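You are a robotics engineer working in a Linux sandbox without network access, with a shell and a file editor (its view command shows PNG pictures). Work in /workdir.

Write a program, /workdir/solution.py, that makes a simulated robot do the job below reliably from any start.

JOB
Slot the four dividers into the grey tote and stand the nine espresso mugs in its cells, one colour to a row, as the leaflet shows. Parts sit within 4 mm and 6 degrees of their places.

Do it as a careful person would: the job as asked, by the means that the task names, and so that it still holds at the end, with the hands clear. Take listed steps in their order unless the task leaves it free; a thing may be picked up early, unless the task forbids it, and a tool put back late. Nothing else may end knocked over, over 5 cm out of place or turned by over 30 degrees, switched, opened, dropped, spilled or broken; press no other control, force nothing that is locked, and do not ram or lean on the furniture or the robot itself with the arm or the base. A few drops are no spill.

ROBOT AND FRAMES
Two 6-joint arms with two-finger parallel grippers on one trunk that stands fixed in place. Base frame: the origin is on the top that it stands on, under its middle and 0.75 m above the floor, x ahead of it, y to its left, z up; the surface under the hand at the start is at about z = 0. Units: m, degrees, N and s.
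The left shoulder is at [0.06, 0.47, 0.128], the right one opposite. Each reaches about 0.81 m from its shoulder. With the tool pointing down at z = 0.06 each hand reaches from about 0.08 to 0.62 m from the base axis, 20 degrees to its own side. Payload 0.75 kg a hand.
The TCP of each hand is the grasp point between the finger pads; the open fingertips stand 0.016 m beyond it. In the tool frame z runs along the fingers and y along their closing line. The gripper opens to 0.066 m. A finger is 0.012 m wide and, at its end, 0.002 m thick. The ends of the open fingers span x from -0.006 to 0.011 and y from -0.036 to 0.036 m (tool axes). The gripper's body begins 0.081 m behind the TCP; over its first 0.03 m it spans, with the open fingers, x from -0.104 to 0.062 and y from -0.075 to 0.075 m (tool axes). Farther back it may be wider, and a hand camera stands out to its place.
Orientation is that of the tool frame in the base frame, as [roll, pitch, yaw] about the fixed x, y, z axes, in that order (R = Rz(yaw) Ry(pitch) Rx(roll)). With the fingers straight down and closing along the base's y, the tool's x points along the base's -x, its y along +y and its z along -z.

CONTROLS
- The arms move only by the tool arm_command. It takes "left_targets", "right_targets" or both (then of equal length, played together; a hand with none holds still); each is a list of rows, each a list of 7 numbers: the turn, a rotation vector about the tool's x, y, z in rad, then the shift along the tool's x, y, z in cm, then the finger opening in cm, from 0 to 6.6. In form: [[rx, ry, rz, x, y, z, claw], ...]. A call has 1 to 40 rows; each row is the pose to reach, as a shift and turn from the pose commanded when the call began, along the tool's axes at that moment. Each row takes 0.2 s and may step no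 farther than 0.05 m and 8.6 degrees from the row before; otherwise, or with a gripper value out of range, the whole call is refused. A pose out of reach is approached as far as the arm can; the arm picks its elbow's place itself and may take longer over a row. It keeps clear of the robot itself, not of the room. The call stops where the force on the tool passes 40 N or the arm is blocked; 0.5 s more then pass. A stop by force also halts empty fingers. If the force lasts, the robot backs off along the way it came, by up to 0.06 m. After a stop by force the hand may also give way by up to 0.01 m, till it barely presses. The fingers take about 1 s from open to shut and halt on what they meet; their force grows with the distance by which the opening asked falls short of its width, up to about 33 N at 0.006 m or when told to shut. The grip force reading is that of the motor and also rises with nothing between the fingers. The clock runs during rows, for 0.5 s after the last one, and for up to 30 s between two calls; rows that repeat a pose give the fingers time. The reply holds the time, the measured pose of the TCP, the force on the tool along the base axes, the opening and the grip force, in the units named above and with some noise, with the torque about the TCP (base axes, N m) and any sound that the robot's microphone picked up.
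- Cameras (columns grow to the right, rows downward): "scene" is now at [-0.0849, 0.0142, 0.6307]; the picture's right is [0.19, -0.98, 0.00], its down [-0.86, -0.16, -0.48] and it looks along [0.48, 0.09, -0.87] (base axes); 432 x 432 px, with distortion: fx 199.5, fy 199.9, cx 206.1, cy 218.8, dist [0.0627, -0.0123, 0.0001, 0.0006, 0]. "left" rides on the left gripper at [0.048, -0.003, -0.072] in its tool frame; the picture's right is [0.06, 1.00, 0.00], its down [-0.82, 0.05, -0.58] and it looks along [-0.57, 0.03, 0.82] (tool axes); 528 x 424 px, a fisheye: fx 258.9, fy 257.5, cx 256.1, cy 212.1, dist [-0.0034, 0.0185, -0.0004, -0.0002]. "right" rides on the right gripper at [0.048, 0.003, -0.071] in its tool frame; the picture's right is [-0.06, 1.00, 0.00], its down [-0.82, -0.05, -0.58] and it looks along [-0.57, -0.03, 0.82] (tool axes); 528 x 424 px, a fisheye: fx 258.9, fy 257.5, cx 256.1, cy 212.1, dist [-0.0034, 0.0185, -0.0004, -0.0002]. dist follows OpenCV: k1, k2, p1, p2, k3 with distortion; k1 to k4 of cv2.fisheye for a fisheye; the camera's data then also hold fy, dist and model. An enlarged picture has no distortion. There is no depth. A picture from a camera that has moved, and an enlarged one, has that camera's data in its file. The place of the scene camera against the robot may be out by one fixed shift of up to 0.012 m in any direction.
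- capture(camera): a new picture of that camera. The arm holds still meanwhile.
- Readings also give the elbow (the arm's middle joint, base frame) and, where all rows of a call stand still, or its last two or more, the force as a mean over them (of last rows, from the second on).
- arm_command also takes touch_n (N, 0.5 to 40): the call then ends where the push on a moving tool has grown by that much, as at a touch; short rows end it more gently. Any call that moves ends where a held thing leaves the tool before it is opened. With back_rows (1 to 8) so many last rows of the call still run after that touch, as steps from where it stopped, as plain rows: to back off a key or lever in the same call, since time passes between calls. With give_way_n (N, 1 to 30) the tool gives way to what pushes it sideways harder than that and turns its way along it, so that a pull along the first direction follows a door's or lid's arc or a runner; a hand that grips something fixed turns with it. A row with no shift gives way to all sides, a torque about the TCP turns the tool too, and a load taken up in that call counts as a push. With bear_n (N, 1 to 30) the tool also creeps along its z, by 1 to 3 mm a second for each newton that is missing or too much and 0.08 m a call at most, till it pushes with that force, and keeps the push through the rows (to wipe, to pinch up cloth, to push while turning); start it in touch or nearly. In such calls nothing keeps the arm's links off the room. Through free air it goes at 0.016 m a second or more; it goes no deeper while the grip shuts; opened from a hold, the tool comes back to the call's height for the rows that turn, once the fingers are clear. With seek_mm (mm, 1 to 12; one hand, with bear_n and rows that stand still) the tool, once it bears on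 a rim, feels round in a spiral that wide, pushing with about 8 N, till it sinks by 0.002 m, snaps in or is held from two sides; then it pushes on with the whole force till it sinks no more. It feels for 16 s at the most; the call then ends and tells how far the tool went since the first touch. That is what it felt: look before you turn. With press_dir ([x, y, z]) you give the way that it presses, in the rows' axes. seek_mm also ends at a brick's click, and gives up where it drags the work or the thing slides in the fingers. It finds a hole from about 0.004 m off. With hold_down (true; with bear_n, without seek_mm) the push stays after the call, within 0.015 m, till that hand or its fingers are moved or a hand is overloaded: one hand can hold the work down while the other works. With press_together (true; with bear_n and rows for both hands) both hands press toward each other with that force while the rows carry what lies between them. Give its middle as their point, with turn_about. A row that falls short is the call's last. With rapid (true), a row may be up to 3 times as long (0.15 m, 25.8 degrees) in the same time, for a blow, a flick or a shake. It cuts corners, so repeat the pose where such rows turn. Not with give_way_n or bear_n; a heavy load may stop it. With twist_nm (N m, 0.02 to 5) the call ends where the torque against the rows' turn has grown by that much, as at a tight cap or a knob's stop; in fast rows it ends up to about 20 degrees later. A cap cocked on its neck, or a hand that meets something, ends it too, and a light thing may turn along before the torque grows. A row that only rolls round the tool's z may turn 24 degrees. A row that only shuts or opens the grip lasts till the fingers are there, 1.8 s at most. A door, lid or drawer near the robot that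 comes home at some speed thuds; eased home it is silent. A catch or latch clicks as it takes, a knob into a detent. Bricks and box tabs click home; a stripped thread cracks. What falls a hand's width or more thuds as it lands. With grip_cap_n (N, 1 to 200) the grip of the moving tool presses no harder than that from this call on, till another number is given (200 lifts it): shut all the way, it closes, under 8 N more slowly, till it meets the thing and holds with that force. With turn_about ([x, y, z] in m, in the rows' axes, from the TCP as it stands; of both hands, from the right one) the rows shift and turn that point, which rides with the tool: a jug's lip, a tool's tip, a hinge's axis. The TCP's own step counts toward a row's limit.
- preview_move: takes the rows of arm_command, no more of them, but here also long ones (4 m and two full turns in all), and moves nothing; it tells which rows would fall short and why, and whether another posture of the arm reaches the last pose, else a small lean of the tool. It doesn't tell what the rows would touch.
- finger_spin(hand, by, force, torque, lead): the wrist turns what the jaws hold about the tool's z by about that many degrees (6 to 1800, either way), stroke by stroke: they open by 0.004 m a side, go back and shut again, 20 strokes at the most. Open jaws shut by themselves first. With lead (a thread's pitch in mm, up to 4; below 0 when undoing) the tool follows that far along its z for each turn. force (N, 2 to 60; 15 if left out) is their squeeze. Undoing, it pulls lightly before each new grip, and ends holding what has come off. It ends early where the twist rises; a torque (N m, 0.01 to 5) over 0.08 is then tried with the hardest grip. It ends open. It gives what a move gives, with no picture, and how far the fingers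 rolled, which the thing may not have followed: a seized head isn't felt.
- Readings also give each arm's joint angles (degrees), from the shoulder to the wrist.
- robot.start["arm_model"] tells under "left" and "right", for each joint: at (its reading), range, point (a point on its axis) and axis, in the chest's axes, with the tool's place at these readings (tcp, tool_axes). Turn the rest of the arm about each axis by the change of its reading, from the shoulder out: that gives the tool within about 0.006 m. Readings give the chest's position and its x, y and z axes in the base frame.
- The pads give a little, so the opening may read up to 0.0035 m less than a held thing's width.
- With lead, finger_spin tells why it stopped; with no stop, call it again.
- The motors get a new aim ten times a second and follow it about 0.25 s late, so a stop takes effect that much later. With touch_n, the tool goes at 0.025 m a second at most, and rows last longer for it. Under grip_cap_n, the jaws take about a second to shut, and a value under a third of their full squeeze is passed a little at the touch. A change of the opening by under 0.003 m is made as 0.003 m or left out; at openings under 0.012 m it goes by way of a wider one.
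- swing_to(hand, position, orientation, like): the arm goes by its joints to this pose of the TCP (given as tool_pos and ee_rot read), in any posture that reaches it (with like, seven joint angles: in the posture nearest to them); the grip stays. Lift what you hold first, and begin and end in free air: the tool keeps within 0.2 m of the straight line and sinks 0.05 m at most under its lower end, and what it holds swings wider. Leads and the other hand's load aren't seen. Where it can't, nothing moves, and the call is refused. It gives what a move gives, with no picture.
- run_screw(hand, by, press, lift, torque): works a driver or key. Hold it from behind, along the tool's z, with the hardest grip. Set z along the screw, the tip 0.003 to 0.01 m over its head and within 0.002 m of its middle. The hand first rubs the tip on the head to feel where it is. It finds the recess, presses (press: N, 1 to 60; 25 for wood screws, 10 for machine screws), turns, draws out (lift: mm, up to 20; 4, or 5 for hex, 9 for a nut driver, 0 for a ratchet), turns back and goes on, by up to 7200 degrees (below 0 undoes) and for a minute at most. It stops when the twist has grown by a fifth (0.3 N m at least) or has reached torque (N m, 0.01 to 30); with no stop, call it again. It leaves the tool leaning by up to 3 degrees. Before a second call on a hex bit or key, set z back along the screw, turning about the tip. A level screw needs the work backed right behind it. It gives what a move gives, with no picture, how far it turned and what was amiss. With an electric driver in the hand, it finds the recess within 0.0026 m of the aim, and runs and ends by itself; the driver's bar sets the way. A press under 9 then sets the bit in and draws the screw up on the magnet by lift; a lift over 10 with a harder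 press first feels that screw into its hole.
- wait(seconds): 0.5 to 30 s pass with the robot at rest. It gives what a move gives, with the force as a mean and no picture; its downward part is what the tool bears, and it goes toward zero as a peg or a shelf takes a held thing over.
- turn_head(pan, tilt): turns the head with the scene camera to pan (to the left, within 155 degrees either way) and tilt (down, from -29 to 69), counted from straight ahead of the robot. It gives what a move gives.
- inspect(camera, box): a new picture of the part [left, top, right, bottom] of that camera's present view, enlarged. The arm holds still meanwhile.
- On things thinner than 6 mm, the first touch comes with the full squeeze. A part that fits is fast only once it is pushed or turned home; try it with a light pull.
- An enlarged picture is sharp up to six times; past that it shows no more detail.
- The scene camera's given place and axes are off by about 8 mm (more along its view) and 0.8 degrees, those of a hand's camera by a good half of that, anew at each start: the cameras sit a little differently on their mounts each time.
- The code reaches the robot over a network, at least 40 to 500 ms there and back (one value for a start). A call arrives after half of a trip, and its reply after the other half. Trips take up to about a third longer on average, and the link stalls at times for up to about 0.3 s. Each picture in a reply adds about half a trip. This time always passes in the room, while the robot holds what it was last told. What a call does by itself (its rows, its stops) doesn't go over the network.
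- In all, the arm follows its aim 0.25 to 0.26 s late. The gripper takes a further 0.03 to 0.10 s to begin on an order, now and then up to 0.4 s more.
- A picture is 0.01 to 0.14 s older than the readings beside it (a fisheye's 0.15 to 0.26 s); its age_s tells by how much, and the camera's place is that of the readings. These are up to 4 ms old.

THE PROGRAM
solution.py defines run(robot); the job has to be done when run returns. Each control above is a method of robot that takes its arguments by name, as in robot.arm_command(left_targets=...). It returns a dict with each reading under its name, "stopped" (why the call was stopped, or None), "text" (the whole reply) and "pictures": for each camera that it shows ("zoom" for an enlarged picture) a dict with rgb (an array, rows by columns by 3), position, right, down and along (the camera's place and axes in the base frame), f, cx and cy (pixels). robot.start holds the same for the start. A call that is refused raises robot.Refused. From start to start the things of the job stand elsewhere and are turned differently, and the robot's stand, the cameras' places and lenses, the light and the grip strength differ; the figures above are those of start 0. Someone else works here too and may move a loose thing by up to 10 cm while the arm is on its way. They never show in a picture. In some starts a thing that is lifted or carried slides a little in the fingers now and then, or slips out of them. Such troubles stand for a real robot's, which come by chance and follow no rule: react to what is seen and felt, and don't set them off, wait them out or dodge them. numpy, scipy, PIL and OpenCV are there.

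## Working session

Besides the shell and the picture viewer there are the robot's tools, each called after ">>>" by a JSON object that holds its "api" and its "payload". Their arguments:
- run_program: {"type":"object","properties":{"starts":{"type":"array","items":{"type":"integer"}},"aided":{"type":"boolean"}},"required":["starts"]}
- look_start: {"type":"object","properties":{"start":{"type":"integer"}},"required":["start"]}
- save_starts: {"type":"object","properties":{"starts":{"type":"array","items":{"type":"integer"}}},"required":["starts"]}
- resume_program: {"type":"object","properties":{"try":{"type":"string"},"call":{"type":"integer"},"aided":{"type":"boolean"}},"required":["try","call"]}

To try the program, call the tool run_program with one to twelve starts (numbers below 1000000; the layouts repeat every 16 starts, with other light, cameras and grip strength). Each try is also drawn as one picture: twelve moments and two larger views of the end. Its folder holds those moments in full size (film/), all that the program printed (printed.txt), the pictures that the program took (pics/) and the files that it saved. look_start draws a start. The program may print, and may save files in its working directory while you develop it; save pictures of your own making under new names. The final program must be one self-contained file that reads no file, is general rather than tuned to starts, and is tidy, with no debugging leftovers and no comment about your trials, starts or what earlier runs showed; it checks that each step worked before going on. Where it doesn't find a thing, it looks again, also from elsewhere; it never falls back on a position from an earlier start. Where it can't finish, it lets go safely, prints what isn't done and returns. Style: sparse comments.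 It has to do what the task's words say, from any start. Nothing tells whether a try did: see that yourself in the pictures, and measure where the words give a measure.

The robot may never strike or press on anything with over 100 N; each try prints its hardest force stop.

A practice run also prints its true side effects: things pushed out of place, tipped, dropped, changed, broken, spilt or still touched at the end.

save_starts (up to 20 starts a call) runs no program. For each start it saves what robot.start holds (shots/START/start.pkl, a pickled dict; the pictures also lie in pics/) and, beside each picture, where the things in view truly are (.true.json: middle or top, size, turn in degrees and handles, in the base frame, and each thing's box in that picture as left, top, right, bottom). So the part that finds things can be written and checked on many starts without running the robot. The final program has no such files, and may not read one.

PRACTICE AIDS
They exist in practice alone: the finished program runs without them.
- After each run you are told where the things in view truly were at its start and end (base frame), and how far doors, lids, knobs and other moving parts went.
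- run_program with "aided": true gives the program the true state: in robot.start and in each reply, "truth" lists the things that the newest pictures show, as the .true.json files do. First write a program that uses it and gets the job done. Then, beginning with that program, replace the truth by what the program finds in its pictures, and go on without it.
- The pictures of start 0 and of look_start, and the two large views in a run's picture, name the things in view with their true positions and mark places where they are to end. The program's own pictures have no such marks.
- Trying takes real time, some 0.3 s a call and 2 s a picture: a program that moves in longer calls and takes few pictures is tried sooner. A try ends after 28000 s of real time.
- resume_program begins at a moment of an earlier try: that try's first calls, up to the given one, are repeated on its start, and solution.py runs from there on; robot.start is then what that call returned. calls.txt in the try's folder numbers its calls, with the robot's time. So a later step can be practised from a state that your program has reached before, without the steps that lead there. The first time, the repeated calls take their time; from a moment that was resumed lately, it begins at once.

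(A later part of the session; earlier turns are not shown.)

```bash
cd /workdir && cat src/e_world.py
```

```text
class Part(Body):
    """A mug or a divider; seat is its pose in the tote once it stands there."""

    def __init__(self, T, kind):
        self.kind, self.board = kind, kind in LENGTH
        self.wide, self.narrow = (.022, .016) if self.board else (OPEN, .0605)
        self.seat, self.origin, self.missed = None, None, 0
        super().__init__(T, shape=BoardShape(kind) if self.board else MugShape())

    def fits(self, width):
        return .0006 < width < .005 if self.board else .051 < width < .059

    def loosen(self, shift, turn):
        return self.reset(self.T, spread(shift, turn, self.T[:3, :3]))


def surprise(body):
    """Squared distance of a fitted pose from its guess, in deviations."""
    return (np.linalg.lstsq(body.root, gap(body.guess, body.T), rcond=None)[0] ** 2).sum()


def apart(A, B, points):
    """How far these points of a thing lie apart in two of its poses."""
    return norm(apply(A, points) - apply(B, points)).max()


class World:
    """The things on the table, as the cameras have last shown them."""
    TILES = [np.array([x, y, 0]) for y in (.07, .39, -.25) for x in (.48, .13)]
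    RIM = lattice(TOTE * [-.5, -.5, 1], TOTE * [.5, .5, 1], (2, 2, 1))

    def __init__(self, robot, arms):
        self.robot, self.arms = robot, arms
        self.scene = View(robot.start['pictures']['scene'])
        self.tote = self.leaflet = None
        self.parts = []

    def things(self, *but):
        return [b for b in (self.tote, self.leaflet, *self.parts) if b and b not in but]

    def loose(self, kind):
        return [p for p in self.parts if p.kind == kind and p.seat is None]

    def in_tote(self, point, margin=0.):
        return (np.abs(apply(inv(self.tote.T), point)[:2]) < TOTE[:2] / 2 + margin).all()

    def clearance(self, arm, q, opening=None, but=None):
        """The least distance from the arm, and what it holds, to anything else."""
        P, radius = arm.cloud(q, opening)
        post = np.c_[P[:, 0] + .15 * P[:, 2], P[:, 1]]
        gaps = [P[:, 2], .75 - P[:, 0], norm(post) - np.where(P[:, 2] < .05, .055, .04)]
        gaps += [b.shape.distance(apply(inv(b.T), P)) for b in self.things(but, arm.load)]
        return min((np.min(gaps, 0) - radius).min(), arm.own_room(q, opening))

    def zoom(self, centre, half):
        """An enlarged scene picture of a square on the table, with the arms masked."""
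        uv = self.scene.project(np.r_[centre[:2], 0] + lattice((-half, -half, 0), (half, half, .07)))
        size = np.array(self.scene.rgb.shape[1::-1])
        side = min(np.ptp(uv, axis=0).max(), size.min() - 1)
        low = np.clip((uv.min(0) + uv.max(0) - side) / 2, 0, size - 1 - side)
        reply = self.robot.inspect(camera='scene', box=[int(v) for v in (*low, *(low + side))])
        return self.masked(View(reply['pictures']['zoom']).reset(self.scene.T), self.arms)

    def masked(self, view, arms):
        for arm in arms:
            for solid in arm.solids():
                view.block(solid, 4)
        return view

    def look(self, arm):
        return self.masked(arm.look(), [a for a in self.arms if a is not arm])

    def best_outline(self, view, shape, centre, half, yaws, root):
        found = [(0., None)]
        for T in spot_outline(view, shape, centre, half, yaws):
            body = Body(T, spread([.008, .008, 0], [0, 0, 3]), shape)
            view.reset(self.scene.T, root)
            share, count = align([(view, body)], self.things(self.tote), 30)[view, body]
            found.append((share * min(1, count / 50), body))
        return max(found, key=lambda f: f[0])

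    def find_tote(self):
        """Finds the tote, and from its known size corrects the scene camera's height and tilt."""
        for pan in (None, 0, 20, -20):
            if pan is not None:
                self.robot.turn_head(pan=pan, tilt=55)
                self.scene = View(self.robot.capture(camera='scene')['pictures']['scene'])
            root = spread([.008, .008, .018], .8, self.scene.T[:3, :3])
            centre, yaws = np.array([.33, 0]), np.arange(-135, 45, 5) * DEG
            share, tote = self.best_outline(self.zoom(centre, .36), ToteShape(), centre, .26, yaws, root)
            if share < .5:
                continue
            view = self.zoom(tote.T[:3, 3], .17).reset(self.scene.T, root)
            tote.reset(tote.T, spread([.01, .01, 0], [0, 0, 2]))
            if align([(view, tote)], starts=200)[view, tote][0] > .6:
                self.scene.reset(view.T)
                self.tote = tote.reset(tote.T)
                return
        raise Trouble('the tote is not to be seen')

    def find_leaflet(self):
        view = self.masked(View(self.robot.capture(camera='scene')['pictures']['scene']).reset(self.scene.T), self.arms)
        share, leaflet = self.best_outline(view, LeafletShape(), np.array([.52, 0]), .2,
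                                           np.arange(-24, 25, 4) * DEG, spread(.002, .2))
        if share > .45:
            self.leaflet = leaflet

    def tote_at_rest(self, view=None):
        """Measures the tote anew and tells whether it is where it last was."""
        tote, before = self.tote, self.tote.T
        view = view or self.zoom(before[:3, 3], .16)
        tote.reset(before, spread([.003, .003, 0], [0, 0, 1]))
        share, count = align([(view, tote)], self.things(), 30)[view, tote]
        if count < 25 and (share > .5 or count < 10):
            tote.T = before
        elif share < .6:
            yaws = yaw_of(before) + np.arange(-30, 31, 5) * DEG
            parts, self.parts = self.parts, [a.load for a in self.arms if a.load]
            share, found = self.best_outline(self.zoom(before[:3, 3], .28), tote.shape, before[:2, 3], .13, yaws,
                                             np.zeros((6, 0)))
            self.parts = parts
            if share < .4:
                tote.reset(before)
                raise Trouble('lost sight of the tote')
            tote.T = found.T
        still = apart(tote.T, before, self.RIM) < .0015
        tote.reset(before if still else tote.T)
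        for part in self.parts:
            if part.seat is not None:
                part.reset(tote.T @ part.seat)
        if not still:
            for arm in self.arms:
                arm.doubt_place()
        return still

    def await_tote(self):
        for _ in range(12):
            if self.tote_at_rest():
                return
            self.robot.wait(seconds=1)
        raise Trouble('the tote does not come to rest')

    def turn_handle(self, view, mug):
        votes = handle_votes(view, mug, self.things())
        votes = sum(np.roll(votes, k) * np.exp(-.5 * (k / 1.2) ** 2) for k in range(-3, 4)) / 3
        unseen = sum(np.roll(votes, k) for k in range(-10, 11)) / 200
        best = np.argmax(votes + unseen + .02 * np.cos(np.arange(90) * 4 * DEG))
        mug.reset(mug.T @ flat(0, 0, 0, best * 4 * DEG))

    def in_plain_view(self, view, mug):
        rim, eye = apply(mug.T, ring(12) * MUG_R), view.T[:3, 3]
        hidden = [b.shape.hides(apply(inv(b.T), eye), apply(inv(b.T), rim)).any() for b in self.things(mug)]
        return view.sample(view.free, view.project(rim)).all() and not any(hidden)

    def find_mugs(self, view, centre, half, close=False):
        """Renews the loose mugs within a square of this view; only a close view corrects the known ones."""
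        def inside(T, margin):
            return np.abs(T[:2, 3] - centre[:2]).max() < half + margin

        held, root = [arm.load for arm in self.arms], view.root
        known, seen, fresh = [p for p in self.parts if not p.board], [], []
        view.reset(view.T)
        for point, colour in spot_mugs(view, centre, half + .05):
            mug = Part(flat(*point[:2], MUG_H + FLOOR * self.in_tote(point)), colour)
            mug.shape = MugShape('rings')
            printed = self.leaflet and self.leaflet.shape.distance(apply(inv(self.leaflet.T), point[None]))[0] < .02
            if printed or align([(view, mug.loosen([.003, .003, 0], 0))], starts=10)[view, mug][0] < .35:
                continue
            same = [p for p in known if p.kind == colour and norm((p.T - mug.T)[:2, 3]) < (.04 if close else .022)]
            if same:
                seen.append(same[0])
                if close and same[0].seat is None and same[0] not in held:
                    fresh.append(same[0].reset(flat(*mug.T[:3, 3], yaw_of(same[0].T))))
            elif inside(mug.T, .015):
                mug.shape = MugShape()
                fresh.append(mug)
                self.parts.append(mug)
        for mug in known:
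            if mug in seen:
                mug.missed = 0
            elif mug.seat is None and mug not in held and inside(mug.T, 0) and self.in_plain_view(view, mug):
                mug.missed += 1
                if mug.missed > 1 or sum(p.kind == mug.kind for p in self.parts) > 3:
                    self.parts.remove(mug)
        for mug in fresh:
            self.turn_handle(view, mug)
        view.reset(view.T, root)
        return seen + fresh

    def find_boards(self, view, centre, half):
        """The dividers that stand outside the tote within a square of this view."""
        view.reset(view.T)
        for T in spot_boards(view, centre, half):
            if not self.in_tote(T[:3, 3], .008):
                board = Part(T, board_kind(view, T)).loosen([.008, .002, 0], [0, 0, 1])
                share, count = align([(view, board)], [self.tote], 30)[view, board]
                if share > .4 and count > 40:
                    yield board

    def renew_mugs(self):
        for centre in self.TILES:
            self.find_mugs(self.zoom(centre, .21), centre, .18)

    def renew_boards(self):
        for centre in lattice((.36, -.25, 0), (.18, .39, 0), (2, 3, 1)):
            found = list(self.find_boards(self.zoom(centre, .2), centre, .21))
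            if found:
                self.parts = found + [p for p in self.parts if not p.board or p.seat is not None]
                return

    def survey(self, boards):
        self.await_tote()
        self.find_leaflet()
        self.renew_mugs()
        if boards:
            self.renew_boards()
```

```bash
cd /workdir && cat src/f_job.py
```

```text
# The leaflet's steps: each kind of part with its places in the tote.
STEPS = ([('long', [flat(0, s * PITCH[1] / 2, FLOOR + BOARD_H) for s in (1, -1)]),
          ('short', [flat(s * PITCH[0] / 2, 0, FLOOR + BOARD_H, 90 * DEG) for s in (-1, 1)])]
         + [(colour, [flat(*(PITCH * [column, row] + MUG_OFFSET), FLOOR + MUG_H, HANDLE_TURN) for column in (1, 0, -1)])
            for colour, row in ROWS])
HALF_TURN = flat(0, 0, 0, np.pi)
PADS = pose((.003, 0, .007))


def grip_at(point, heading, lean):
    return pose(point, downward(heading * DEG, lean * DEG)) @ inv(PADS)


# Ways to hold a part, as (cost, tool pose in the part's frame), best first.
MUG_GRIPS = sorted((((turn / 45) ** 2 + (lean / 20) ** 2 + back / 30 + (.008 - depth) * 150,
                     grip_at(-Z * depth, back + turn, lean))
                    for back in (0, 180) for turn in (-64, -50, -35, -20, -8, 0, 8, 16, 24, 35, 50, 64)
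                    for lean in (0, 12, -12, 22, -22, 31, -31) for depth in (.008, .004)), key=lambda g: g[0])
BOARD_GRIPS = sorted((((shift / .05) ** 2 + (lean / 20) ** 2, grip_at((shift, 0, -.013), back, lean))
                      for back in (0, 180) for shift in (0, .014, -.014, .066, -.066)
                      for lean in (0, 12, -12, 24, -24)), key=lambda g: g[0])

Carry = namedtuple('Carry', 'part arm grip seat spot')


class Job:
    def __init__(self, robot):
        self.robot = robot
        self.arms = [Arm(robot, 'left'), Arm(robot, 'right')]
        self.world = World(robot, self.arms)
        self.filled, self.awkward = {}, []

    def other(self, arm):
        return self.arms[arm is self.arms[0]]

    # Moving

    def travel(self, arm, goal):
        """Swings to a pose along the lowest arch that clears everything."""
        end, start = arm.posture(goal, DEG), arm.q
        if end is None:
            raise Trouble(f'{arm.side} arm: out of reach')
        low, far = arm.tool[2, 3], norm(gap(arm.tool, goal)[:3])
        shares = eased(max(np.abs(end - start).max() / (6.5 * DEG), far / .028) + 2)
        enough = min(.02, *(self.world.clearance(arm, q) - .001 for q in (start, end)))
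        paths = []
        for lift, pull in ((.02, 0), (.06, .04), (.1, .1), (.16, .18)):
            path = []
            for t in shares:
                q = start + (end - start) * t
                T, arch = arm.model(q)[0], np.sqrt(abs(np.sin(np.pi * t))) * min(1, far / .15)
                out = (T[:3, 3] - arm.shoulder) * [1, 1, 0]
                T[:3, 3] -= unit(out) * arch * np.clip(norm(out) - .2, 0, pull)
                T[2, 3] = low + (goal[2, 3] - low) * t + lift * arch
                bent = arm.solve(T, q)
                path.append(q if bent is None or np.abs(bent - q).max() > 70 * DEG else bent)
            paths.append((min(self.world.clearance(arm, q) for q in path), path))
            if paths[-1][0] >= enough:
                break
        room, path = max(paths, key=lambda p: p[0])
        if room < min(.004, enough):
            raise Trouble(f'{arm.side} arm: no free way')
        arm.follow(path)

    def park(self, arm):
        goal = pose((.3, np.copysign(.55, arm.shoulder[1]), .28), downward(np.pi))
        if norm(gap(arm.tool, goal)[:3]) > .05:
            self.travel(arm, goal)

    def rise(self, arm, height):
        """Lifts the hand straight up, as far towards this height as it reaches."""
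        for z in np.arange(height, arm.tool[2, 3] + .005, -.02):
            goal = raised(arm.tool, z - arm.tool[2, 3])
            if arm.posture(goal, 0) is not None:
                return arm.line(goal, .012, learn=arm.synced)

    def vantage(self, arm, point, heading, height):
        """Takes the hand above a point, or as near to that as it comes."""
        home = unit((arm.shoulder - point) * [1, 1, 0])
        for pull in (.07, .1, .13, .16, .2, .25):
            goal = pose(point * [1, 1, 0] + home * pull + Z * height, downward(heading))
            q = arm.posture(goal)
            if q is not None and q[2] > 38 * DEG and self.world.clearance(arm, q) > .015:
                return self.travel(arm, goal)
        raise Trouble(f'{arm.side} arm: no place to look from')

    def watch(self, arm):
        """Aims the hand camera at the tote from the arm's own side."""
        side = unit(np.array([-.25, np.sign(arm.shoulder[1]), 0]))
        goal = pose(self.world.tote.T[:3, 3] + side * .225 + Z * .25, downward(np.arctan2(side[1], side[0]), -42 * DEG))
        if norm(gap(arm.tool, goal)[:3]) > .02:
            self.travel(arm, goal)

    # Measuring

    def landmarks(self, view):
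        return [(view, self.world.tote)] + [(view, p.reset(p.T)) for p in self.world.parts
                                            if p.board and p.seat is not None]

    def learn_from_tote(self, arm, view, fits):
        shares, counts = np.transpose([fits[view, mark] for _, mark in self.landmarks(view)])
        matched = shares @ counts > .36 * counts.sum() > 6 and surprise(view) < 35
        if matched:
            arm.learn(view)
        return matched

    def calibrate(self, arm):
        """Learns the arm's true pose from looks at its own fingers and at the tote."""
        world, sign = self.world, np.sign(arm.shoulder[1])
        mounted, looks = False, 0
        for turn, height in ((0, .22), (70, .19), (-40, .21), (35, .24), (0, .25), (60, .23)):
            self.vantage(arm, world.tote.T[:3, 3] - X * .03, (180 - sign * turn) * DEG, height)
            mounted = mounted or arm.find_mount()
            view = world.look(arm)
            if not world.tote_at_rest():
                world.await_tote()
                continue
            share, count = align([(view, world.tote)], world.things(), 200)[view, world.tote]
            if share > .7 and count > 60 and surprise(view) < 30:
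                arm.learn(view)
                looks += 1
            if mounted and looks >= 2:
                return
        if not looks:
            raise Trouble(f'the {arm.side} camera does not show the tote')

    def examine(self, arm, part, near):
        """Measures a standing part with the hand camera; near tells that it was just seen from this hand."""
        world, view = self.world, self.world.look(arm)
        if part.board:
            rack = [p for p in world.parts if p.board and p.seat is None] if part.seat is None else [part]
            shift = [.002, .001, .0003] if near else [.006, .003, .0003]
            pairs = [(view, p.loosen(shift, [.7, .1, .7])) for p in rack]
        elif near or part in world.find_mugs(view, part.T[:3, 3], .11, close=True):
            pairs = [(view, part.loosen([.003, .003, 0], [0, 0, 5]))]
        else:
            world.parts = [p for p in world.parts if p is not part]
            return False
        share, count = align(pairs, world.things())[view, part]
        if share < .4 or count < 25 or surprise(view) > 30:
            for _, p in pairs:
                p.reset(p.guess)
            raise Trouble(f'the {part.kind} part is not where it was')
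        arm.learn(view)
        return True

    def steady_views(self, *arms):
        """Pictures from these hands and of the scene, all taken while the tote stands still."""
        world = self.world
        for _ in range(4):
            views = [world.look(arm) for arm in arms if arm]
            scene = world.zoom(world.tote.T[:3, 3], .17)
            if world.tote_at_rest(scene):
                return views, scene.reset(scene.T, spread(.0005, .04))
            world.await_tote()
        raise Trouble('the tote does not come to rest')

    def measure_load(self, arm, watcher=None):
        """Measures the held part and the tote together."""
        world, part = self.world, arm.load
        part.reset(arm.tool @ arm.held)
        views, scene = self.steady_views(arm, watcher)
        if part.board:
            part.loosen([.004, .0008, .003], [.5, 2, .5])
            pairs = [(v, part) for v in (*views, scene)] + [(scene, world.tote)]
            fits = align(pairs + [pair for v in views for pair in self.landmarks(v)], world.things(), 100)
            in_camera = inv(views[0].T) @ part.T
            if max(fits[pair][0] for pair in pairs[:-1]) < .4:
                raise Trouble('the divider is not seen in the hand')
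        else:
            in_camera = self.see_held_mug(arm, views[0])
            fits = align(self.landmarks(views[0]), world.things())
        if not any([self.learn_from_tote(a, view, fits) for a, view in zip((arm, watcher), views)]):
            arm.doubt_place()
            raise Trouble('the tote is not where it was')
        arm.held = arm.camera @ in_camera
        part.reset(arm.tool @ arm.held)

    def see_held_mug(self, arm, view):
        mug, root = arm.load.reset(arm.tool @ arm.held), view.root
        mug.loosen([.002, .001, .003], [1.5, 4, 4])
        if align([(view.reset(view.T), mug)])[view, mug][0] < .4:
            raise Trouble('the mug is not seen in the hand')
        view.reset(view.T, root)
        return inv(view.T) @ mug.T

    # Planning

    def strain(self, arm, part, T, opening):
        """How awkward it is to have the hand at a pose and to lift it from there."""
        high = arm.posture(raised(T, .095))
        low = None if high is None else arm.solve(T, high)
        if low is None or (low < arm.limits[:, 0] + 2 * DEG).any() or (low > arm.limits[:, 1] - 2 * DEG).any():
            return np.inf
        room = min(self.world.clearance(arm, q, opening, part) for q in (low, high))
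        if room < .0015:
            return np.inf
        failed = sum(a is arm and norm(gap(T, A) / np.repeat([.015, 14 * DEG], 3)) < 1 for a, A in self.awkward)
        stretch = max(0, (57 if part.board else 45) - high[2] / DEG)
        return (stretch / 14) ** 2 + (max(0, .007 - room) / .003) ** 2 + 1.5 * failed

    def hold(self, part, stations, limit=np.inf):
        """The easiest way to hold a part at each of these poses and openings, as (cost, arm, grip)."""
        best = limit, None, None
        for cost, grip in BOARD_GRIPS if part.board else MUG_GRIPS:
            for arm in self.arms:
                total = cost
                for T, opening in stations:
                    if total < best[0]:
                        total += self.strain(arm, part, T @ grip, opening)
                if total < best[0]:
                    best = total, arm, grip
        return best

    def free_spots(self, part):
        """Places on the table that both arms reach, with room for a mug."""
        spots = []
        for p in lattice((.11, -.2, .03), (.27, .2, .03), (5, 11, 1)):
            room = min(b.shape.distance(apply(inv(b.T), p[None]))[0] for b in self.world.things(part))
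            if room > .06 and not self.world.in_tote(p):
                far = max(norm((p - arm.shoulder)[:2]) for arm in self.arms)
                spots.append((max(far, .5) - min(room, .09) + max(0, .16 - norm(p[:2])), p))
        return [p for _, p in sorted(spots, key=lambda s: s[0])]

    def direct(self, parts, seat, limit=np.inf):
        """The easiest carry of one of these parts straight into a seat."""
        tote, best = self.world.tote.T, None
        for part in sorted(parts, key=lambda p: norm((p.T - tote)[:2, 3])):
            for way in [seat, seat @ HALF_TURN] if part.board else [seat]:
                cost, arm, grip = self.hold(part, [(part.T, part.wide), (tote @ way, part.narrow)], limit)
                if arm:
                    limit, best = cost - .1, Carry(part, arm, grip, way, None)
        return best

    def plan(self, parts, seat):
        """The next carry towards a seat; a mug may go by way of the table, to change the grip or the hand."""
        if parts[0].board:
            return self.direct(parts, seat)
        onward, taker, regrip = self.hold(parts[0], [(self.world.tote.T @ seat, parts[0].narrow)])
        if not taker:
            return None
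        picks = sorted(((*self.hold(p, [(p.T, p.wide)]), p) for p in parts), key=lambda pick: pick[0])
        carry = self.direct(parts, seat, picks[0][0] + onward + 3)
        for _, arm, grip, part in picks:
            spot = self.stopover(part, (arm, grip), (taker, regrip)) if arm and not carry else None
            if spot is not None:
                return Carry(part, arm, grip, None, spot)
        return carry or self.direct(parts, seat)

    def stopover(self, mug, *holds):
        """The pose on the table at which the mug is most easily held in each of these ways."""
        least, best = np.inf, None
        for spot in self.free_spots(mug)[:12]:
            for turn in (0, 40, -40, 80, -80, 120, -120, 180):
                stop = flat(*spot[:2], MUG_H, np.pi + turn * DEG)
                cost = sum(self.strain(arm, mug, stop @ grip, OPEN) for arm, grip in holds)
                if cost < .6:
                    return stop
                if cost < least:
                    least, best = cost, stop
        return best

    # Handling

    def fetch(self, arm, part, grip):
        """Picks a part up; False if it turns out to stand too differently for this grip."""
        planned = self.strain(arm, part, part.T @ grip, part.wide)
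        self.travel(arm, raised(part.T @ grip, .08))
        if not self.examine(arm, part, near=False) or self.strain(arm, part, part.T @ grip, part.wide) > planned + 1.5:
            return False
        for attempt in range(6):
            goal = raised(part.T @ grip, .032)
            if norm(gap(arm.tool, goal)[3:]) > 15 * DEG:
                self.travel(arm, raised(goal, .03))
            arm.approach(goal)
            self.examine(arm, part, near=True)
            miss = gap(arm.tool, raised(part.T @ grip, .032)) / (1 + .15 * attempt)
            if norm(miss[:2]) < .0018 and norm(miss[3:]) < (1 if part.board else 3) * DEG:
                break
        else:
            raise Trouble('the hand does not settle over the part')
        if part.board:
            arm.grip(part.wide)
        goal = part.T @ grip
        arm.line(goal, .008)
        if norm(gap(arm.tool, goal)[:3]) > .005:
            raise Trouble('the fingers met something on the way down')
        arm.grip(0)
        if not part.fits(arm.width):
            raise Trouble('the fingers closed on the wrong width')
        arm.load, arm.held = part, inv(arm.tool) @ part.T
        arm.held[1, 3] = 0
        self.filled = {k: p for k, p in self.filled.items() if p is not part}
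        part.seat, part.origin = None, part.T
        arm.line(raised(goal, .08), .009, learn=False)
        return True

    def release(self, arm):
        part, arm.load = arm.load, None
        part.reset(arm.tool @ arm.held)
        arm.grip(part.narrow)
        arm.line(raised(arm.tool, .045), .01)
        arm.grip(OPEN)

    def set_down(self, arm, spot):
        """Stands the held mug on the table."""
        part = arm.load
        self.travel(arm, raised(spot @ inv(arm.held), .08))
        arm.held = arm.camera @ self.see_held_mug(arm, self.world.look(arm))
        arm.line(raised(spot @ inv(arm.held), .015), .015)
        arm.line(spot @ inv(arm.held), .005, learn=False)
        self.release(arm)
        part.reset(flat(*part.T[:2, 3], MUG_H, yaw_of(part.T)))

    def put_back(self, arm):
        """Returns the held divider to the slot that it came from."""
        board = arm.load
        self.travel(arm, raised(board.origin @ inv(arm.held), .08))
        for aside in (0, .0015, -.0015, .003, -.003):
            goal = board.origin @ pose(Y * aside) @ inv(arm.held)
            arm.approach(raised(goal, .03))
            arm.line(goal, .005, learn=False)
            if arm.tool[2, 3] < goal[2, 3] + .004:
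                break
            arm.line(raised(goal, .04), .008, learn=False)
        else:
            arm.line(raised(goal, .012), .005, learn=False)
        self.release(arm)

    def goal(self, arm, seat, height):
        return raised(self.world.tote.T @ seat, height) @ inv(arm.held)

    def miss(self, part, seat, height):
        """How far the part's outline lies from where it should at this height over its seat, along the seat's axes."""
        return apply(inv(raised(self.world.tote.T @ seat, height)) @ part.T, part.shape.hull) - part.shape.hull

    def line_up(self, arm, seat, height, tolerance, watcher=None):
        """Brings the held part over its seat till the cameras show it there."""
        for attempt in range(10):
            hover = height + .01 * (attempt == 0)
            if norm(gap(arm.tool, self.goal(arm, seat, height))[:2]) > .02:
                self.travel(arm, self.goal(arm, seat, height + .022))
                if watcher:
                    self.watch(watcher)
            arm.approach(self.goal(arm, seat, hover))
            self.measure_load(arm, watcher)
            miss = self.miss(arm.load, seat, height)
            if (np.abs(miss) < np.multiply(tolerance, 1 + .12 * attempt)).all():
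                return
        raise Trouble(f'the {arm.load.kind} part does not settle over its place')

    def lower_board(self, arm, seat):
        """Dips one corner of the held divider into its slot, slides it to the wall and lowers the other end."""
        board, watcher, dipped, within = arm.load, self.other(arm), .040, .031

        def tipped(end, pitch, inward, sway=0.):
            corner = pose((end * board.shape.half, 0, -BOARD_H))
            return seat @ corner @ pose(-X * end * inward, rot(np.array([0, end * pitch, sway]) * DEG)) @ inv(corner)

        def elbow(end):
            q = arm.posture(self.goal(arm, tipped(end, 5, 0), .08), 0)
            return 0 if q is None else q[2]

        end = max((1, -1), key=elbow)
        self.line_up(arm, tipped(end, 5, .002), .057, (.0015, .0011, .005), watcher)
        arm.line(raised(arm.tool, self.goal(arm, tipped(end, 5, .002), dipped)[2, 3] - arm.tool[2, 3]), .006)
        for sway in (0, .45, .6):
            arm.line(self.goal(arm, tipped(end, 5, -.0012), dipped), .003, learn=False)
            arm.follow(arm.trace([self.goal(arm, tipped(end, 5 * (1 - t), -.0015, sway * np.sin(4 * np.pi * t)),
                                            dipped - .003 * t) for t in np.linspace(0, 1, 15 if sway else 6)[1:]]),
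                       learn=False)
            arm.line(self.goal(arm, seat, within), .004, learn=False)
            self.measure_load(arm, watcher)
            miss = self.miss(board, seat, within)
            if np.abs(miss[:, 1]).max() > .0045 or miss[:, 2].min() > .008:
                break
            if miss[:, 2].max() < .007:
                arm.line(self.goal(arm, seat, -.002), .006, learn=False)
                return True
            end = np.sign(board.shape.hull[np.argmin(miss[:, 2]), 0])
        arm.line(raised(arm.tool, .035), .008, learn=False)
        return False

    def astray(self, mug, seat):
        """How far a mug's foot is from its place, as a share of what the job allows."""
        off, foot = inv(self.world.tote.T @ seat) @ mug.T, np.array([[0, 0, -MUG_H], [.0085, 0, -MUG_H]])
        return max(norm((apply(off, foot) - foot)[:, :2]).max() / .004, abs(yaw_of(off)) / (6 * DEG))

    def lower_mug(self, arm, seat):
        """Lowers the held mug to the floor of its cell, and anew while it lands off its place."""
        self.line_up(arm, seat, .068, (.0022, .0022, .01))
        arm.line(self.goal(arm, seat, .02), .009)
        self.measure_load(arm)
        for attempt in range(5):
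            if self.astray(arm.load, seat) > 1:
                break
            arm.line(self.goal(arm, seat, .0005), .006, learn=False)
            self.measure_load(arm)
            height = self.miss(arm.load, seat, 0)[:, 2].min()
            if self.astray(arm.load, seat) < .33 + .06 * attempt and height < .004:
                return True
            arm.line(self.goal(arm, seat, .024), .008, learn=False)
        arm.line(raised(arm.tool, .05), .009)
        return False

    def put_in(self, arm, seat):
        part = arm.load
        if not any((self.lower_board if part.board else self.lower_mug)(arm, seat) for _ in range(6)):
            raise Trouble(f'the {part.kind} part does not go into its place')
        self.release(arm)
        part.seat = seat
        part.reset(self.world.tote.T @ seat)

    def verify(self, part, seat, views, share=.6):
        """Whether these pictures show a part in its seat; if not, it counts as loose again."""
        world, part.seat = self.world, None
        part.loosen(*(([.0005, .001, .002], [.5, 1, .4]) if part.board else ([.002, .002, 0], [0, 0, 4])))
        pairs = [(view, part) for view in views]
        fits = align(pairs + [pair for view in views for pair in self.landmarks(view)], world.things())
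        if any(fits[pair][0] > .4 and fits[pair][1] > 20 for pair in pairs):
            if part.board and (np.abs(self.miss(part, seat, 0)[:, 1:]) < (.003, .0045)).all():
                part.seat = seat
            elif not part.board and self.astray(part, seat) < share:
                part.seat = inv(world.tote.T) @ part.T
        part.reset(part.T if part.seat is None else world.tote.T @ part.seat)
        return part.seat is not None

    # The job

    def search(self, kind):
        """Looks for parts of a kind again, in the end with the hand cameras from all round."""
        world = self.world
        for arm in self.arms:
            self.park(arm)
        world.survey(kind in LENGTH)
        for arm, side in zip(self.arms, (1, -1)):
            for x, y in ((.42, .25), (.5, .5), (.25, .62), (.18, .25), (.2, .02)):
                if world.loose(kind):
                    return self.park(arm)
                centre = np.array([x, y * side, 0])
                self.vantage(arm, centre, np.pi, .26)
                view = world.look(arm)
                if kind in LENGTH:
                    world.parts += [b for b in world.find_boards(view, centre, .22) if b.kind == kind][:1]
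                else:
                    world.find_mugs(view, centre, .17, close=True)
            self.park(arm)

    def occupants(self, seat):
        """The parts that stand in or across a seat without having been found right there."""
        back = inv(self.world.tote.T @ seat)
        return [p for p in self.world.parts if p.seat is None and norm(apply(back, p.T[:3, 3])[:2]) < .03]

    def next_carry(self, kind, places):
        """The next carry for a step of the leaflet, with the place that it serves."""
        world = self.world
        if not world.loose(kind):
            self.search(kind)
        if not world.loose(kind):
            raise Trouble(f'no {kind} part is to be seen')
        taken = {index: self.occupants(seat) for index, seat in places}
        options = [(index, seat, [p for p in taken[index] if p.kind == kind]) for index, seat in places]
        outside = [p for p in world.loose(kind) if not any(p in parts for parts in taken.values())]
        seated = [p for p in self.filled.values() if p.kind == kind and p.board]
        options += [(index, seat, parts) for parts in (outside, seated) for index, seat in places if not taken[index]]
        for index, seat, parts in options:
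            carry = parts and self.plan(parts, seat)
            if carry:
                return index, carry
        raise Trouble(f'no {kind} part can be brought to its place')

    def advance(self, kind, places):
        """Carries one part of a kind into an open place, or part of the way."""
        self.world.await_tote()
        if kind not in LENGTH:
            self.world.renew_mugs()
        index, (part, arm, grip, seat, spot) = self.next_carry(kind, places)
        watcher = self.other(arm) if part.board else None
        if watcher:
            self.watch(watcher)
        else:
            self.park(self.other(arm))
        try:
            if not self.fetch(arm, part, grip):
                return
            if seat is None:
                return self.set_down(arm, spot)
            self.put_in(arm, seat)
        except Trouble:
            self.awkward.append((arm, (self.world.tote.T @ seat if arm.load and spot is None else part.T) @ grip))
            raise
        views, scene = self.steady_views(arm, watcher)
        if self.verify(part, seat, views + [scene] * part.board):
            self.filled[kind, index] = part

    def clear_hands(self):
        """Puts down whatever is still held and takes both hands out of the way."""
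        for arm in self.arms:
            part = arm.load
            if not arm.synced:
                arm.resync()
            if part and not part.fits(arm.width):
                arm.load = None
            if arm.load:
                self.rise(arm, .15)
                if part.board:
                    self.put_back(arm)
                else:
                    spot = self.stopover(part, (arm, inv(arm.held)))
                    self.set_down(arm, part.origin if spot is None else spot)
            if arm.opening < arm.width + .001 < OPEN - .004:
                arm.grip(min(OPEN, arm.width + .006))
            self.rise(arm, .15)
            if arm.opening < OPEN:
                arm.grip(OPEN)
        for arm in self.arms:
            self.park(arm)

    def check_all(self):
        """Measures every mug in the tote once more, from above with each hand."""
        views = []
        for arm in self.arms:
            self.park(self.other(arm))
            self.vantage(arm, self.world.tote.T[:3, 3] - X * .03, np.pi, .18)
            views += self.steady_views(arm)[0]
        self.park(arm)
        for kind, seats in STEPS[2:]:
            for index, seat in enumerate(seats):
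                mug = self.filled.pop((kind, index), None)
                for mug in [mug] if mug else self.occupants(seat):
                    if mug.kind == kind and self.verify(mug, seat, views, .8):
                        self.filled[kind, index] = mug

    def open_places(self, kind):
        return [(i, seat) for i, seat in enumerate(dict(STEPS)[kind]) if (kind, i) not in self.filled]

    def missing(self):
        return [kind for kind, _ in STEPS for _ in self.open_places(kind)]

    def do_step(self, kind):
        troubles = 0
        for _ in range(20):
            if not self.open_places(kind) or troubles > 5:
                return
            try:
                self.advance(kind, self.open_places(kind))
            except Trouble as trouble:
                print(trouble)
                troubles += 1
                self.clear_hands()
                self.world.survey(kind in LENGTH)

    def run(self):
        for arm in self.arms:
            self.rise(arm, .29)
            arm.resync()
            self.park(arm)
        self.world.find_tote()
        self.world.survey(True)
        for arm in self.arms:
            self.calibrate(arm)
            self.park(arm)
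        for _ in range(3):
            for kind, _ in STEPS:
                self.do_step(kind)
                if kind in LENGTH and self.open_places(kind):
                    return
            self.check_all()
            if not self.missing():
                return


def run(robot):
    job = Job(robot)
    for step in (job.run, job.clear_hands):
        try:
            step()
        except (Trouble, robot.Refused) as trouble:
            print(trouble)
    print('not done: ' + ', '.join(job.missing()) if job.missing() else 'done')
```

```bash
cd /workdir && cat dev/build.sh dev/ed.py dev/lib.py dev/logs.py dev/fits.py dev/calls.py dev/judge.py dev/tplan.py dev/logwrap.py; ls runs | tail -30
```

```text
#!/bin/bash
# build.sh            -> final program; build.sh f1 f2 -> with dev files appended
cd /workdir; cat src/*.py > solution.py
for f in "$@"; do cat dev/$f.py >> solution.py; done
python3 -m py_compile solution.py && wc -l solution.py
def sub(f,a,b):
    f='/workdir/src/'+f;s=open(f).read(); assert s.count(a)==1,(f,a,s.count(a)); open(f,'w').write(s.replace(a,b))
def cut(f,a,b,new):
    f='/workdir/src/'+f;s=open(f).read(); assert s.count(a)==1,(f,a,s.count(a)); i=s.index(a);j=s.index(b,i+1); open(f,'w').write(s[:i]+new+s[j:])
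import sys,glob,pickle,json,time
for f in sorted(glob.glob('/workdir/src/*.py')): exec(compile(open(f).read(),f,'exec'))
from logs import load,sheet
np.set_printoptions(precision=2,suppress=True,linewidth=200)
def draw(view,bodies,others=(),scale=1,mask=True):
    im=cv2.resize(view.rgb,None,fx=scale,fy=scale,interpolation=cv2.INTER_CUBIC)
    if mask:
        cs,_=cv2.findContours(cv2.resize(view.free,None,fx=scale,fy=scale,interpolation=0),cv2.RETR_LIST,cv2.CHAIN_APPROX_SIMPLE);cv2.drawContours(im,cs,-1,(0,120,255),1)
    for b in bodies:
        m=Matches(view,b,list(bodies)+list(others),0)
        if not m.count: continue
        w=(m.score*np.exp(-.5*(m.place/(1.5*m.noise[:,None]))**2)).max(1)
        for u,k in zip(m.uv,w):
            cv2.circle(im,tuple(int(x) for x in ((u+.5)*scale-.5)*16),16,(0,255,0) if k>.3 else (255,0,255),-1,cv2.LINE_AA,4)
    return im
def tw(d): return np.r_[d[:3]*1e3,d[3:]/DEG]
def truth(r,name): return [t for t in r.get('truth',[]) if name in t['name']]
def rd(r,side): return pose(r[side+'_tool_pos'],Rotation.from_euler('xyz',r[side+'_ee_rot'],degrees=True).as_matrix())
import pickle,glob,cv2,os,json,numpy as np
def load(run,rgb=True):
    d=run if os.path.isdir(run) else glob.glob(f'/workdir/runs/{run}*')[0]
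    out=[];f=open(d+'/log.pkl','rb')
    while True:
        try: out.append(pickle.load(f))
        except (EOFError,pickle.UnpicklingError): break
    pics=sorted(glob.glob(d+'/pics/*.png'),key=lambda p:int(os.path.basename(p).split('_')[0]))
    first=os.path.basename(pics[0]).split('_')[0]
    st=[p for p in pics if os.path.basename(p).startswith(first+'_')];rest=pics[len(st):];k=0
    for name,kw,r in out:
        for c,p in r.get('pictures',{}).items():
            if name=='start': p['file']=[x for x in st if c in os.path.basename(x)][0]
            else: p['file']=rest[k];k+=1
            if rgb: p['rgb']=np.ascontiguousarray(cv2.imread(p['file'])[:,:,::-1])
    return out
def sheet(ims,name,cols=3,size=None):
    if size: ims=[cv2.resize(i,(size,int(size*i.shape[0]/i.shape[1])),interpolation=cv2.INTER_AREA) for i in ims]
    H=max(i.shape[0] for i in ims);W=max(i.shape[1] for i in ims)
    ims=[cv2.copyMakeBorder(np.ascontiguousarray(i),0,H-i.shape[0],0,W-i.shape[1],0) for i in ims]
    while len(ims)%cols: ims.append(ims[0]*0)
    cv2.imwrite(f'/workdir/tmp/{name}.png',np.vstack([np.hstack(ims[k:k+cols]) for k in range(0,len(ims),cols)])[:,:,::-1])
from lib import *
class Run:
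    def __init__(s,run):
        s.L=load(run,rgb=False);s.pics={};s.fits={};s.truth={}
        for n,kw,r in s.L:
            for p in r.get('pictures',{}).values(): s.pics[p['index']]=p;s.truth[p['index']]=r
            if n=='note' and kw['name']=='fit': s.fits[kw['n']]=kw
    def view(s,i):
        p=dict(s.pics[i]);p['rgb']=np.ascontiguousarray(cv2.imread(p['file'])[:,:,::-1]);v=View(p);v.index=i;return v
    def fit(s,n):
        f=s.fits[n];O=[]
        for o in f['objs']:
            if o['free'] is not None:
                b=s.view(o['index']);b.free=cv2.imdecode(o['free'],0)
            else:
                c,d=o['shape'];sh=globals()[c]
                sh=sh(d['kind']) if c=='BoardShape' else sh(d['opening']) if c=='FingerShape' else sh(*d.get('drawn',('rings','handle')[:1+d.get('handle',1)])) if c=='MugShape' else sh()
                b=Body(o['T'],shape=sh)
            b.reset(o['guess'],o['root']);b.T=o['T'].copy();b.name=o['name'];O.append(b)
        return [(O[i],O[j]) for i,j in f['pairs']],[b for b in O if not isinstance(b,View)]
    def draw(s,n,scale=1.5,refit=False):
        pairs,others=s.fit(n)
        if refit: print(list(align(pairs,others,s.fits[n]['starts']).values()))
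        ims=[]
        for v in dict.fromkeys(p[0] for p in pairs):
            im=draw(v,[b for w,b in pairs if w is v],others,scale);cv2.putText(im,f'#{n} v{v.index}',(5,20),0,.6,(255,255,0),2);ims.append(im)
        return ims
if __name__=='__main__':
    r=Run(sys.argv[1]);ims=[]
    for a in sys.argv[2:]:
        ims+=[r.view(int(a[1:])).rgb] if a[0]=='v' else r.draw(int(a),1.25)
    sheet(ims,'a',min(3,len(ims)))
from fits import *
r=Run(sys.argv[1]);a,b=map(int,sys.argv[2:4]);n=0
for name,kw,rep in r.L:
    if name in('note','start'): continue
    n+=1
    if a<=n<=b:
        side='left' if 'left_targets' in kw or kw.get('hand')=='left' or kw.get('camera')=='left' else 'right'
        if name in('arm_command','swing_to'):
            print(n,side[0],len(kw.get(side+'_targets',[])),np.array(rep[side+'_tool_pos'])*1e3,rep[side+'_ee_rot'],'F',rep[side+'_contact_force'],'w',rep[side+'_grip_width'],rep[side+'_finger_force'],rep[side+'_joint angles'] if len(sys.argv)>4 else '')
            if rep['stopped'] or 'short' in rep['text'].split('truth')[0]: print('   TEXT',rep['text'][:420].replace('\n',' | '))
        else: print(n,name,kw.get('camera',''),[p['index'] for p in rep.get('pictures',{}).values()])
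# judge.py RUN...  (aided runs: last logged truth)   |   judge.py - "tote x y yaw; l x y yaw; ..." (mm)
from lib import *
def judge(things):
    tote=[t for t in things if t[0]=='t'][0];T=flat(tote[1],tote[2],0,tote[3]*DEG)
    if not -135<tote[3]<45: T=T@HALF_TURN
    worst=[0,0];n=0;used=set()
    for k,x,y,yaw in things:
        if k=='t': continue
        kind,seats=[s for s in STEPS if s[0][0]==k][0];p=apply(inv(T),[x,y,0])[:2];best=None
        for i,s in enumerate(seats):
            c=apply(s,[0 if kind in LENGTH else .0085,0,0])[:2]
            e=(norm(c-p)*1e3,abs(wrap(yaw*DEG-yaw_of(T@s),np.pi if kind in LENGTH else 2*np.pi))/DEG,i)
            best=min(best or e,e)
        used.add((k,best[2]));worst=np.maximum(worst,best[:2]);n+=1
        if best[0]>2.8 or best[1]>3.5: print('   ',kind,x,y,'%.1f mm %.1f deg'%best[:2])
    return f'{n} parts in {len(used)} places, worst {worst[0]:.1f} mm {worst[1]:.1f} deg'
if sys.argv[1]=='-':
    for a in sys.argv[2:]:
        print(judge([(s.split()[0],float(s.split()[1])/1e3,float(s.split()[2])/1e3,float(s.split()[3])) for s in a.split(';')]))
else:
    for run in sys.argv[1:]:
        L=load(run,rgb=False)
        for n,kw,r in L[::-1]:
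            t=[x for x in r.get('truth',[]) if x['name']=='grey tote' or 'divider' in x['name'] or 'mug' in x['name']]
            if len(t)==14: break
        print(run,judge([('t' if 'tote' in x['name'] else x['name'][0],*x['centre'][:2],x['yaw']) for x in t]))
from lib import *
class R:
    def __init__(s,st): s.start=st
for i in map(int,sys.argv[1:]):
    st=pickle.load(open(f'../shots/{i}/start.pkl','rb'));tr=json.load(open(f'../shots/{i}/pics/000_scene.true.json'))['things']
    j=Job(R(st));w=j.world
    w.leaflet=Body(flat(.54,-.02,0),shape=LeafletShape())
    for t in tr:
        n=t['name'];c=np.array(t['centre']);y=t.get('yaw',0)*DEG
        if n=='grey tote': w.tote=Body(flat(*c[:2],0,y),shape=ToteShape())
        elif 'leaflet' in n: w.leaflet=Body(flat(c[0]-.0965,c[1],0,y+np.pi/2),shape=LeafletShape())
        elif 'divider' in n: w.parts.append(Part(flat(*c[:2],RACK_TOP,y),n.split()[0]))
        elif 'mug' in n: w.parts.append(Part(flat(*(c[:2]-.0085*np.array([np.cos(y),np.sin(y)])),MUG_H,y),n.split()[0]))
    out=[];t0=time.time()
    j.search=lambda k:None
    for kind,_ in STEPS:
        for n in range(8):
            if not j.open_places(kind): break
            try: k,c=j.next_carry(kind,j.open_places(kind))
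            except Trouble as e: out.append(f'{kind}:FAIL');break
            g=c.grip;final=c.spot is None
            out.append('%s%d:%s%+.0f/%.0f%s%s'%(kind[0],k,c.arm.side[0].upper(),yaw_of(g)/DEG,np.arcsin(g[2,0])/DEG,'/%.0f'%(g[0,3]*1e3) if c.part.board and abs(g[0,3])>.008 else '','' if final else '>'))
            c.part.reset(w.tote.T@c.seat if final else c.spot)
            j.filled={a:p for a,p in j.filled.items() if p is not c.part}
            if final: c.part.seat=c.seat;j.filled[kind,k]=c.part
    print(i,' '.join(out),'%.0fs'%(time.time()-t0))


class _Log:
    def __init__(self, robot):
        import pickle
        self._r, self._pk = robot, pickle
        self.start, self.Refused = robot.start, robot.Refused
        self._f = open('log.pkl', 'wb')
        self.npic, self.ncall, self.clock = 0, 0, 0
        self._put('start', {}, robot.start)

    def _put(self, name, kw, r):
        for p in (r.get('pictures') or {}).values():
            p['index'] = self.npic
            self.npic += 1
        self.clock = r.get('clock', self.clock)
        r = dict(r)
        r['pictures'] = {c: {k: v for k, v in p.items() if k != 'rgb'} for c, p in (r.get('pictures') or {}).items()}
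        self._pk.dump((name, kw, r), self._f)
        self._f.flush()

    def note(self, name, **kw):
        self._put('note', dict(kw, name=name), {})

    def __getattr__(self, name):
        def call(**kw):
            self.ncall += 1
            try:
                r = getattr(self._r, name)(**kw)
            except self.Refused as e:
                self._put('refused', dict(kw, name=name, why=str(e)), {})
                print('REFUSED', name, e)
                raise
            self._put(name, kw, r)
            return r
        return call


_run, _align, _vinit = run, align, View.__init__
np.set_printoptions(precision=1, suppress=True, linewidth=200)


def _tw(d):
    return np.r_[d[:3] * 1e3, d[3:] / DEG]


def run(robot):
    import sys, traceback, time
    global align
    log, real, t0 = _Log(robot), sys.stdout, time.time()
    sys.stdout = open('out.txt', 'w', buffering=1)
    count = [0]

    def vinit(self, pic):
        _vinit(self, pic)
        self.index = pic.get('index')
    View.__init__ = vinit

    def name(b):
        return f'v{b.index}' if isinstance(b, View) else getattr(b, 'kind', type(b.shape).__name__[:4])

    def align(pairs, others=(), starts=60):
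        res = _align(pairs, others, starts)
        objs = list(dict.fromkeys([b for p in pairs for b in p] + list(others)))
        rec = [dict(name=name(b), T=b.T.copy(), guess=b.guess.copy(), root=b.root, index=getattr(b, 'index', None),
                    free=cv2.imencode('.png', b.free)[1] if isinstance(b, View) else None,
                    shape=(type(b.shape).__name__, dict(vars(b.shape))) if b.shape else None) for b in objs]
        who = sys._getframe(1).f_code.co_name
        log.note('fit', n=count[0], who=who, objs=rec, pairs=[(objs.index(v), objs.index(b)) for v, b in pairs],
                 res=[res[p] for p in pairs], starts=starts)
        if who not in ('find_mugs', 'best_outline') and not (who == 'tote_at_rest' and norm(gap(pairs[0][1].guess, pairs[0][1].T)[:3]) < .0005 and res[pairs[0]][0] > .7):
            movers = [b for b in dict.fromkeys(b for p in pairs for b in p) if b.root.shape[1]]
            print(f'    #{count[0]} {who}', ' '.join(f'{name(v)}:' + ','.join(f'{name(b)[0]}{res[w, b][0] * 100:.0f}/{res[w, b][1]}' for w, b in pairs if w is v) for v in dict.fromkeys(p[0] for p in pairs)),
                  '|', ' '.join(f'{name(b)}({norm(gap(b.guess, b.T)[:3]) * 1e3:.1f} {norm(gap(b.guess, b.T)[3:]) / DEG:.1f})' for b in movers))
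        count[0] += 1
        return res

    def trace(cls, fn):
        inner = getattr(cls, fn)

        def outer(self, *a, **k):
            t = time.process_time()
            if fn == 'follow':
                before = self.q.copy()
            if fn not in ('next_carry', 'astray', 'approach', 'miss', 'verify', 'follow', 'await_tote', 'release', 'tote_at_rest'):
                print(f'[{log.ncall} t={log.clock:.0f}] {fn}', *[getattr(x, 'side', None) or getattr(x, 'kind', None) or (x if isinstance(x, (str, int)) else '') for x in a])
            try:
                r = inner(self, *a, **k)
            except Trouble as e:
                if not hasattr(e, 'seen'):
                    e.seen = True
                    print(f'TROUBLE [{log.ncall}]', e)
                    real.write(f'[{log.ncall}] {fn}: {str(e)[:70]}\n')
                raise
            if fn == 'follow':
                log.note('lag', side=self.side, q=self.q, want=a[0][-1], aim=self.solve(self.command, self.q, self.chain), push=self.push, before=before, load=self.load and self.load.kind, learn=k.get('learn', True), hold=k.get('hold', 2), who=sys._getframe(1).f_code.co_name)
            if fn == 'tote_at_rest' and not r:
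                print(f'  [{log.ncall}] tote now', self.tote.T[:2, 3] * 1e3, f'{yaw_of(self.tote.T) / DEG:.1f}')
            if fn == 'next_carry':
                c = r[1]
                g = c.grip
                print(f'[{log.ncall} t={log.clock:.0f}] PLAN', c.part.kind, r[0], c.part.T[:2, 3] * 1e3, f'{yaw_of(c.part.T) / DEG:.0f}', c.arm.side, 'turn %.0f lean %.0f shift %.0f' % (yaw_of(g) / DEG, np.arcsin(g[2, 0]) / DEG, g[0, 3] * 1e3), 'final' if c.spot is None else f'stage {c.spot[:2, 3] * 1e3}', f'{time.process_time() - t:.1f}s')
            if fn == 'miss':
                h = a[0].shape.hull
                print('  miss', '%.0f' % (a[2] * 1e3), (r[np.lexsort((h[:, 0], h[:, 2]))[[0, 11]]].ravel() if a[0].board else np.r_[r[:8].mean(0), r[8:16].mean(0), r[-1]]) * 1e3)
            if fn == 'astray' and sys._getframe(1).f_code.co_name != 'verify':
                print('  astray %.2f' % r, _tw(gap(np.eye(4), inv(self.world.tote.T @ a[1]) @ a[0].T)))
            if fn == 'verify':
                print('  VERIFY', a[0].kind, r, _tw(gap(a[1], inv(self.world.tote.T) @ a[0].T)))
            if fn == 'approach':
                print('  approach', _tw(gap(self.tool, a[0])))
            if fn == 'survey':
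                print('  parts', ' '.join('%s(%.0f,%.0f,%.0f)' % (p.kind[0], *p.T[:2, 3] * 1e3, yaw_of(p.T) / DEG) for p in self.parts if p.seat is None))
            if fn in ('survey', 'verify', 'fetch'):
                w = getattr(self, 'world', self)
                log.note('world', fn=fn, tote=w.tote.T, parts=[(p.kind, p.T, p.seat) for p in w.parts], leaflet=w.leaflet and w.leaflet.T)
            return r
        setattr(cls, fn, outer)
    for cls, fns in ((Job, 'calibrate fetch put_in set_down put_back release verify clear_hands next_carry astray miss search check_all'), (World, 'survey await_tote tote_at_rest'), (Arm, 'approach follow')):
        for fn in fns.split():
            trace(cls, fn)
    try:
        _run(log)
    except Exception:
        traceback.print_exc(file=sys.stdout)
        real.write(traceback.format_exc()[-500:])
    sys.stdout.close()
    sys.stdout = real
    print(open('out.txt').read().splitlines()[-1], f'| calls {log.ncall} pics {log.npic} t {log.clock:.0f} real {time.time() - t0:.0f}')
004_start0
005_start0
005_start5
006_start0
007_start0
008_start0
009_start0
009_start21
010_start0
010_start17
011_start0
012_start0
012_start5
013_start0
014_start0
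014_start1
014_start12
014_start5
015_start10
015_start11
015_start13
015_start14
015_start15
015_start2
015_start3
015_start4
015_start6
015_start7
015_start8
015_start9
```

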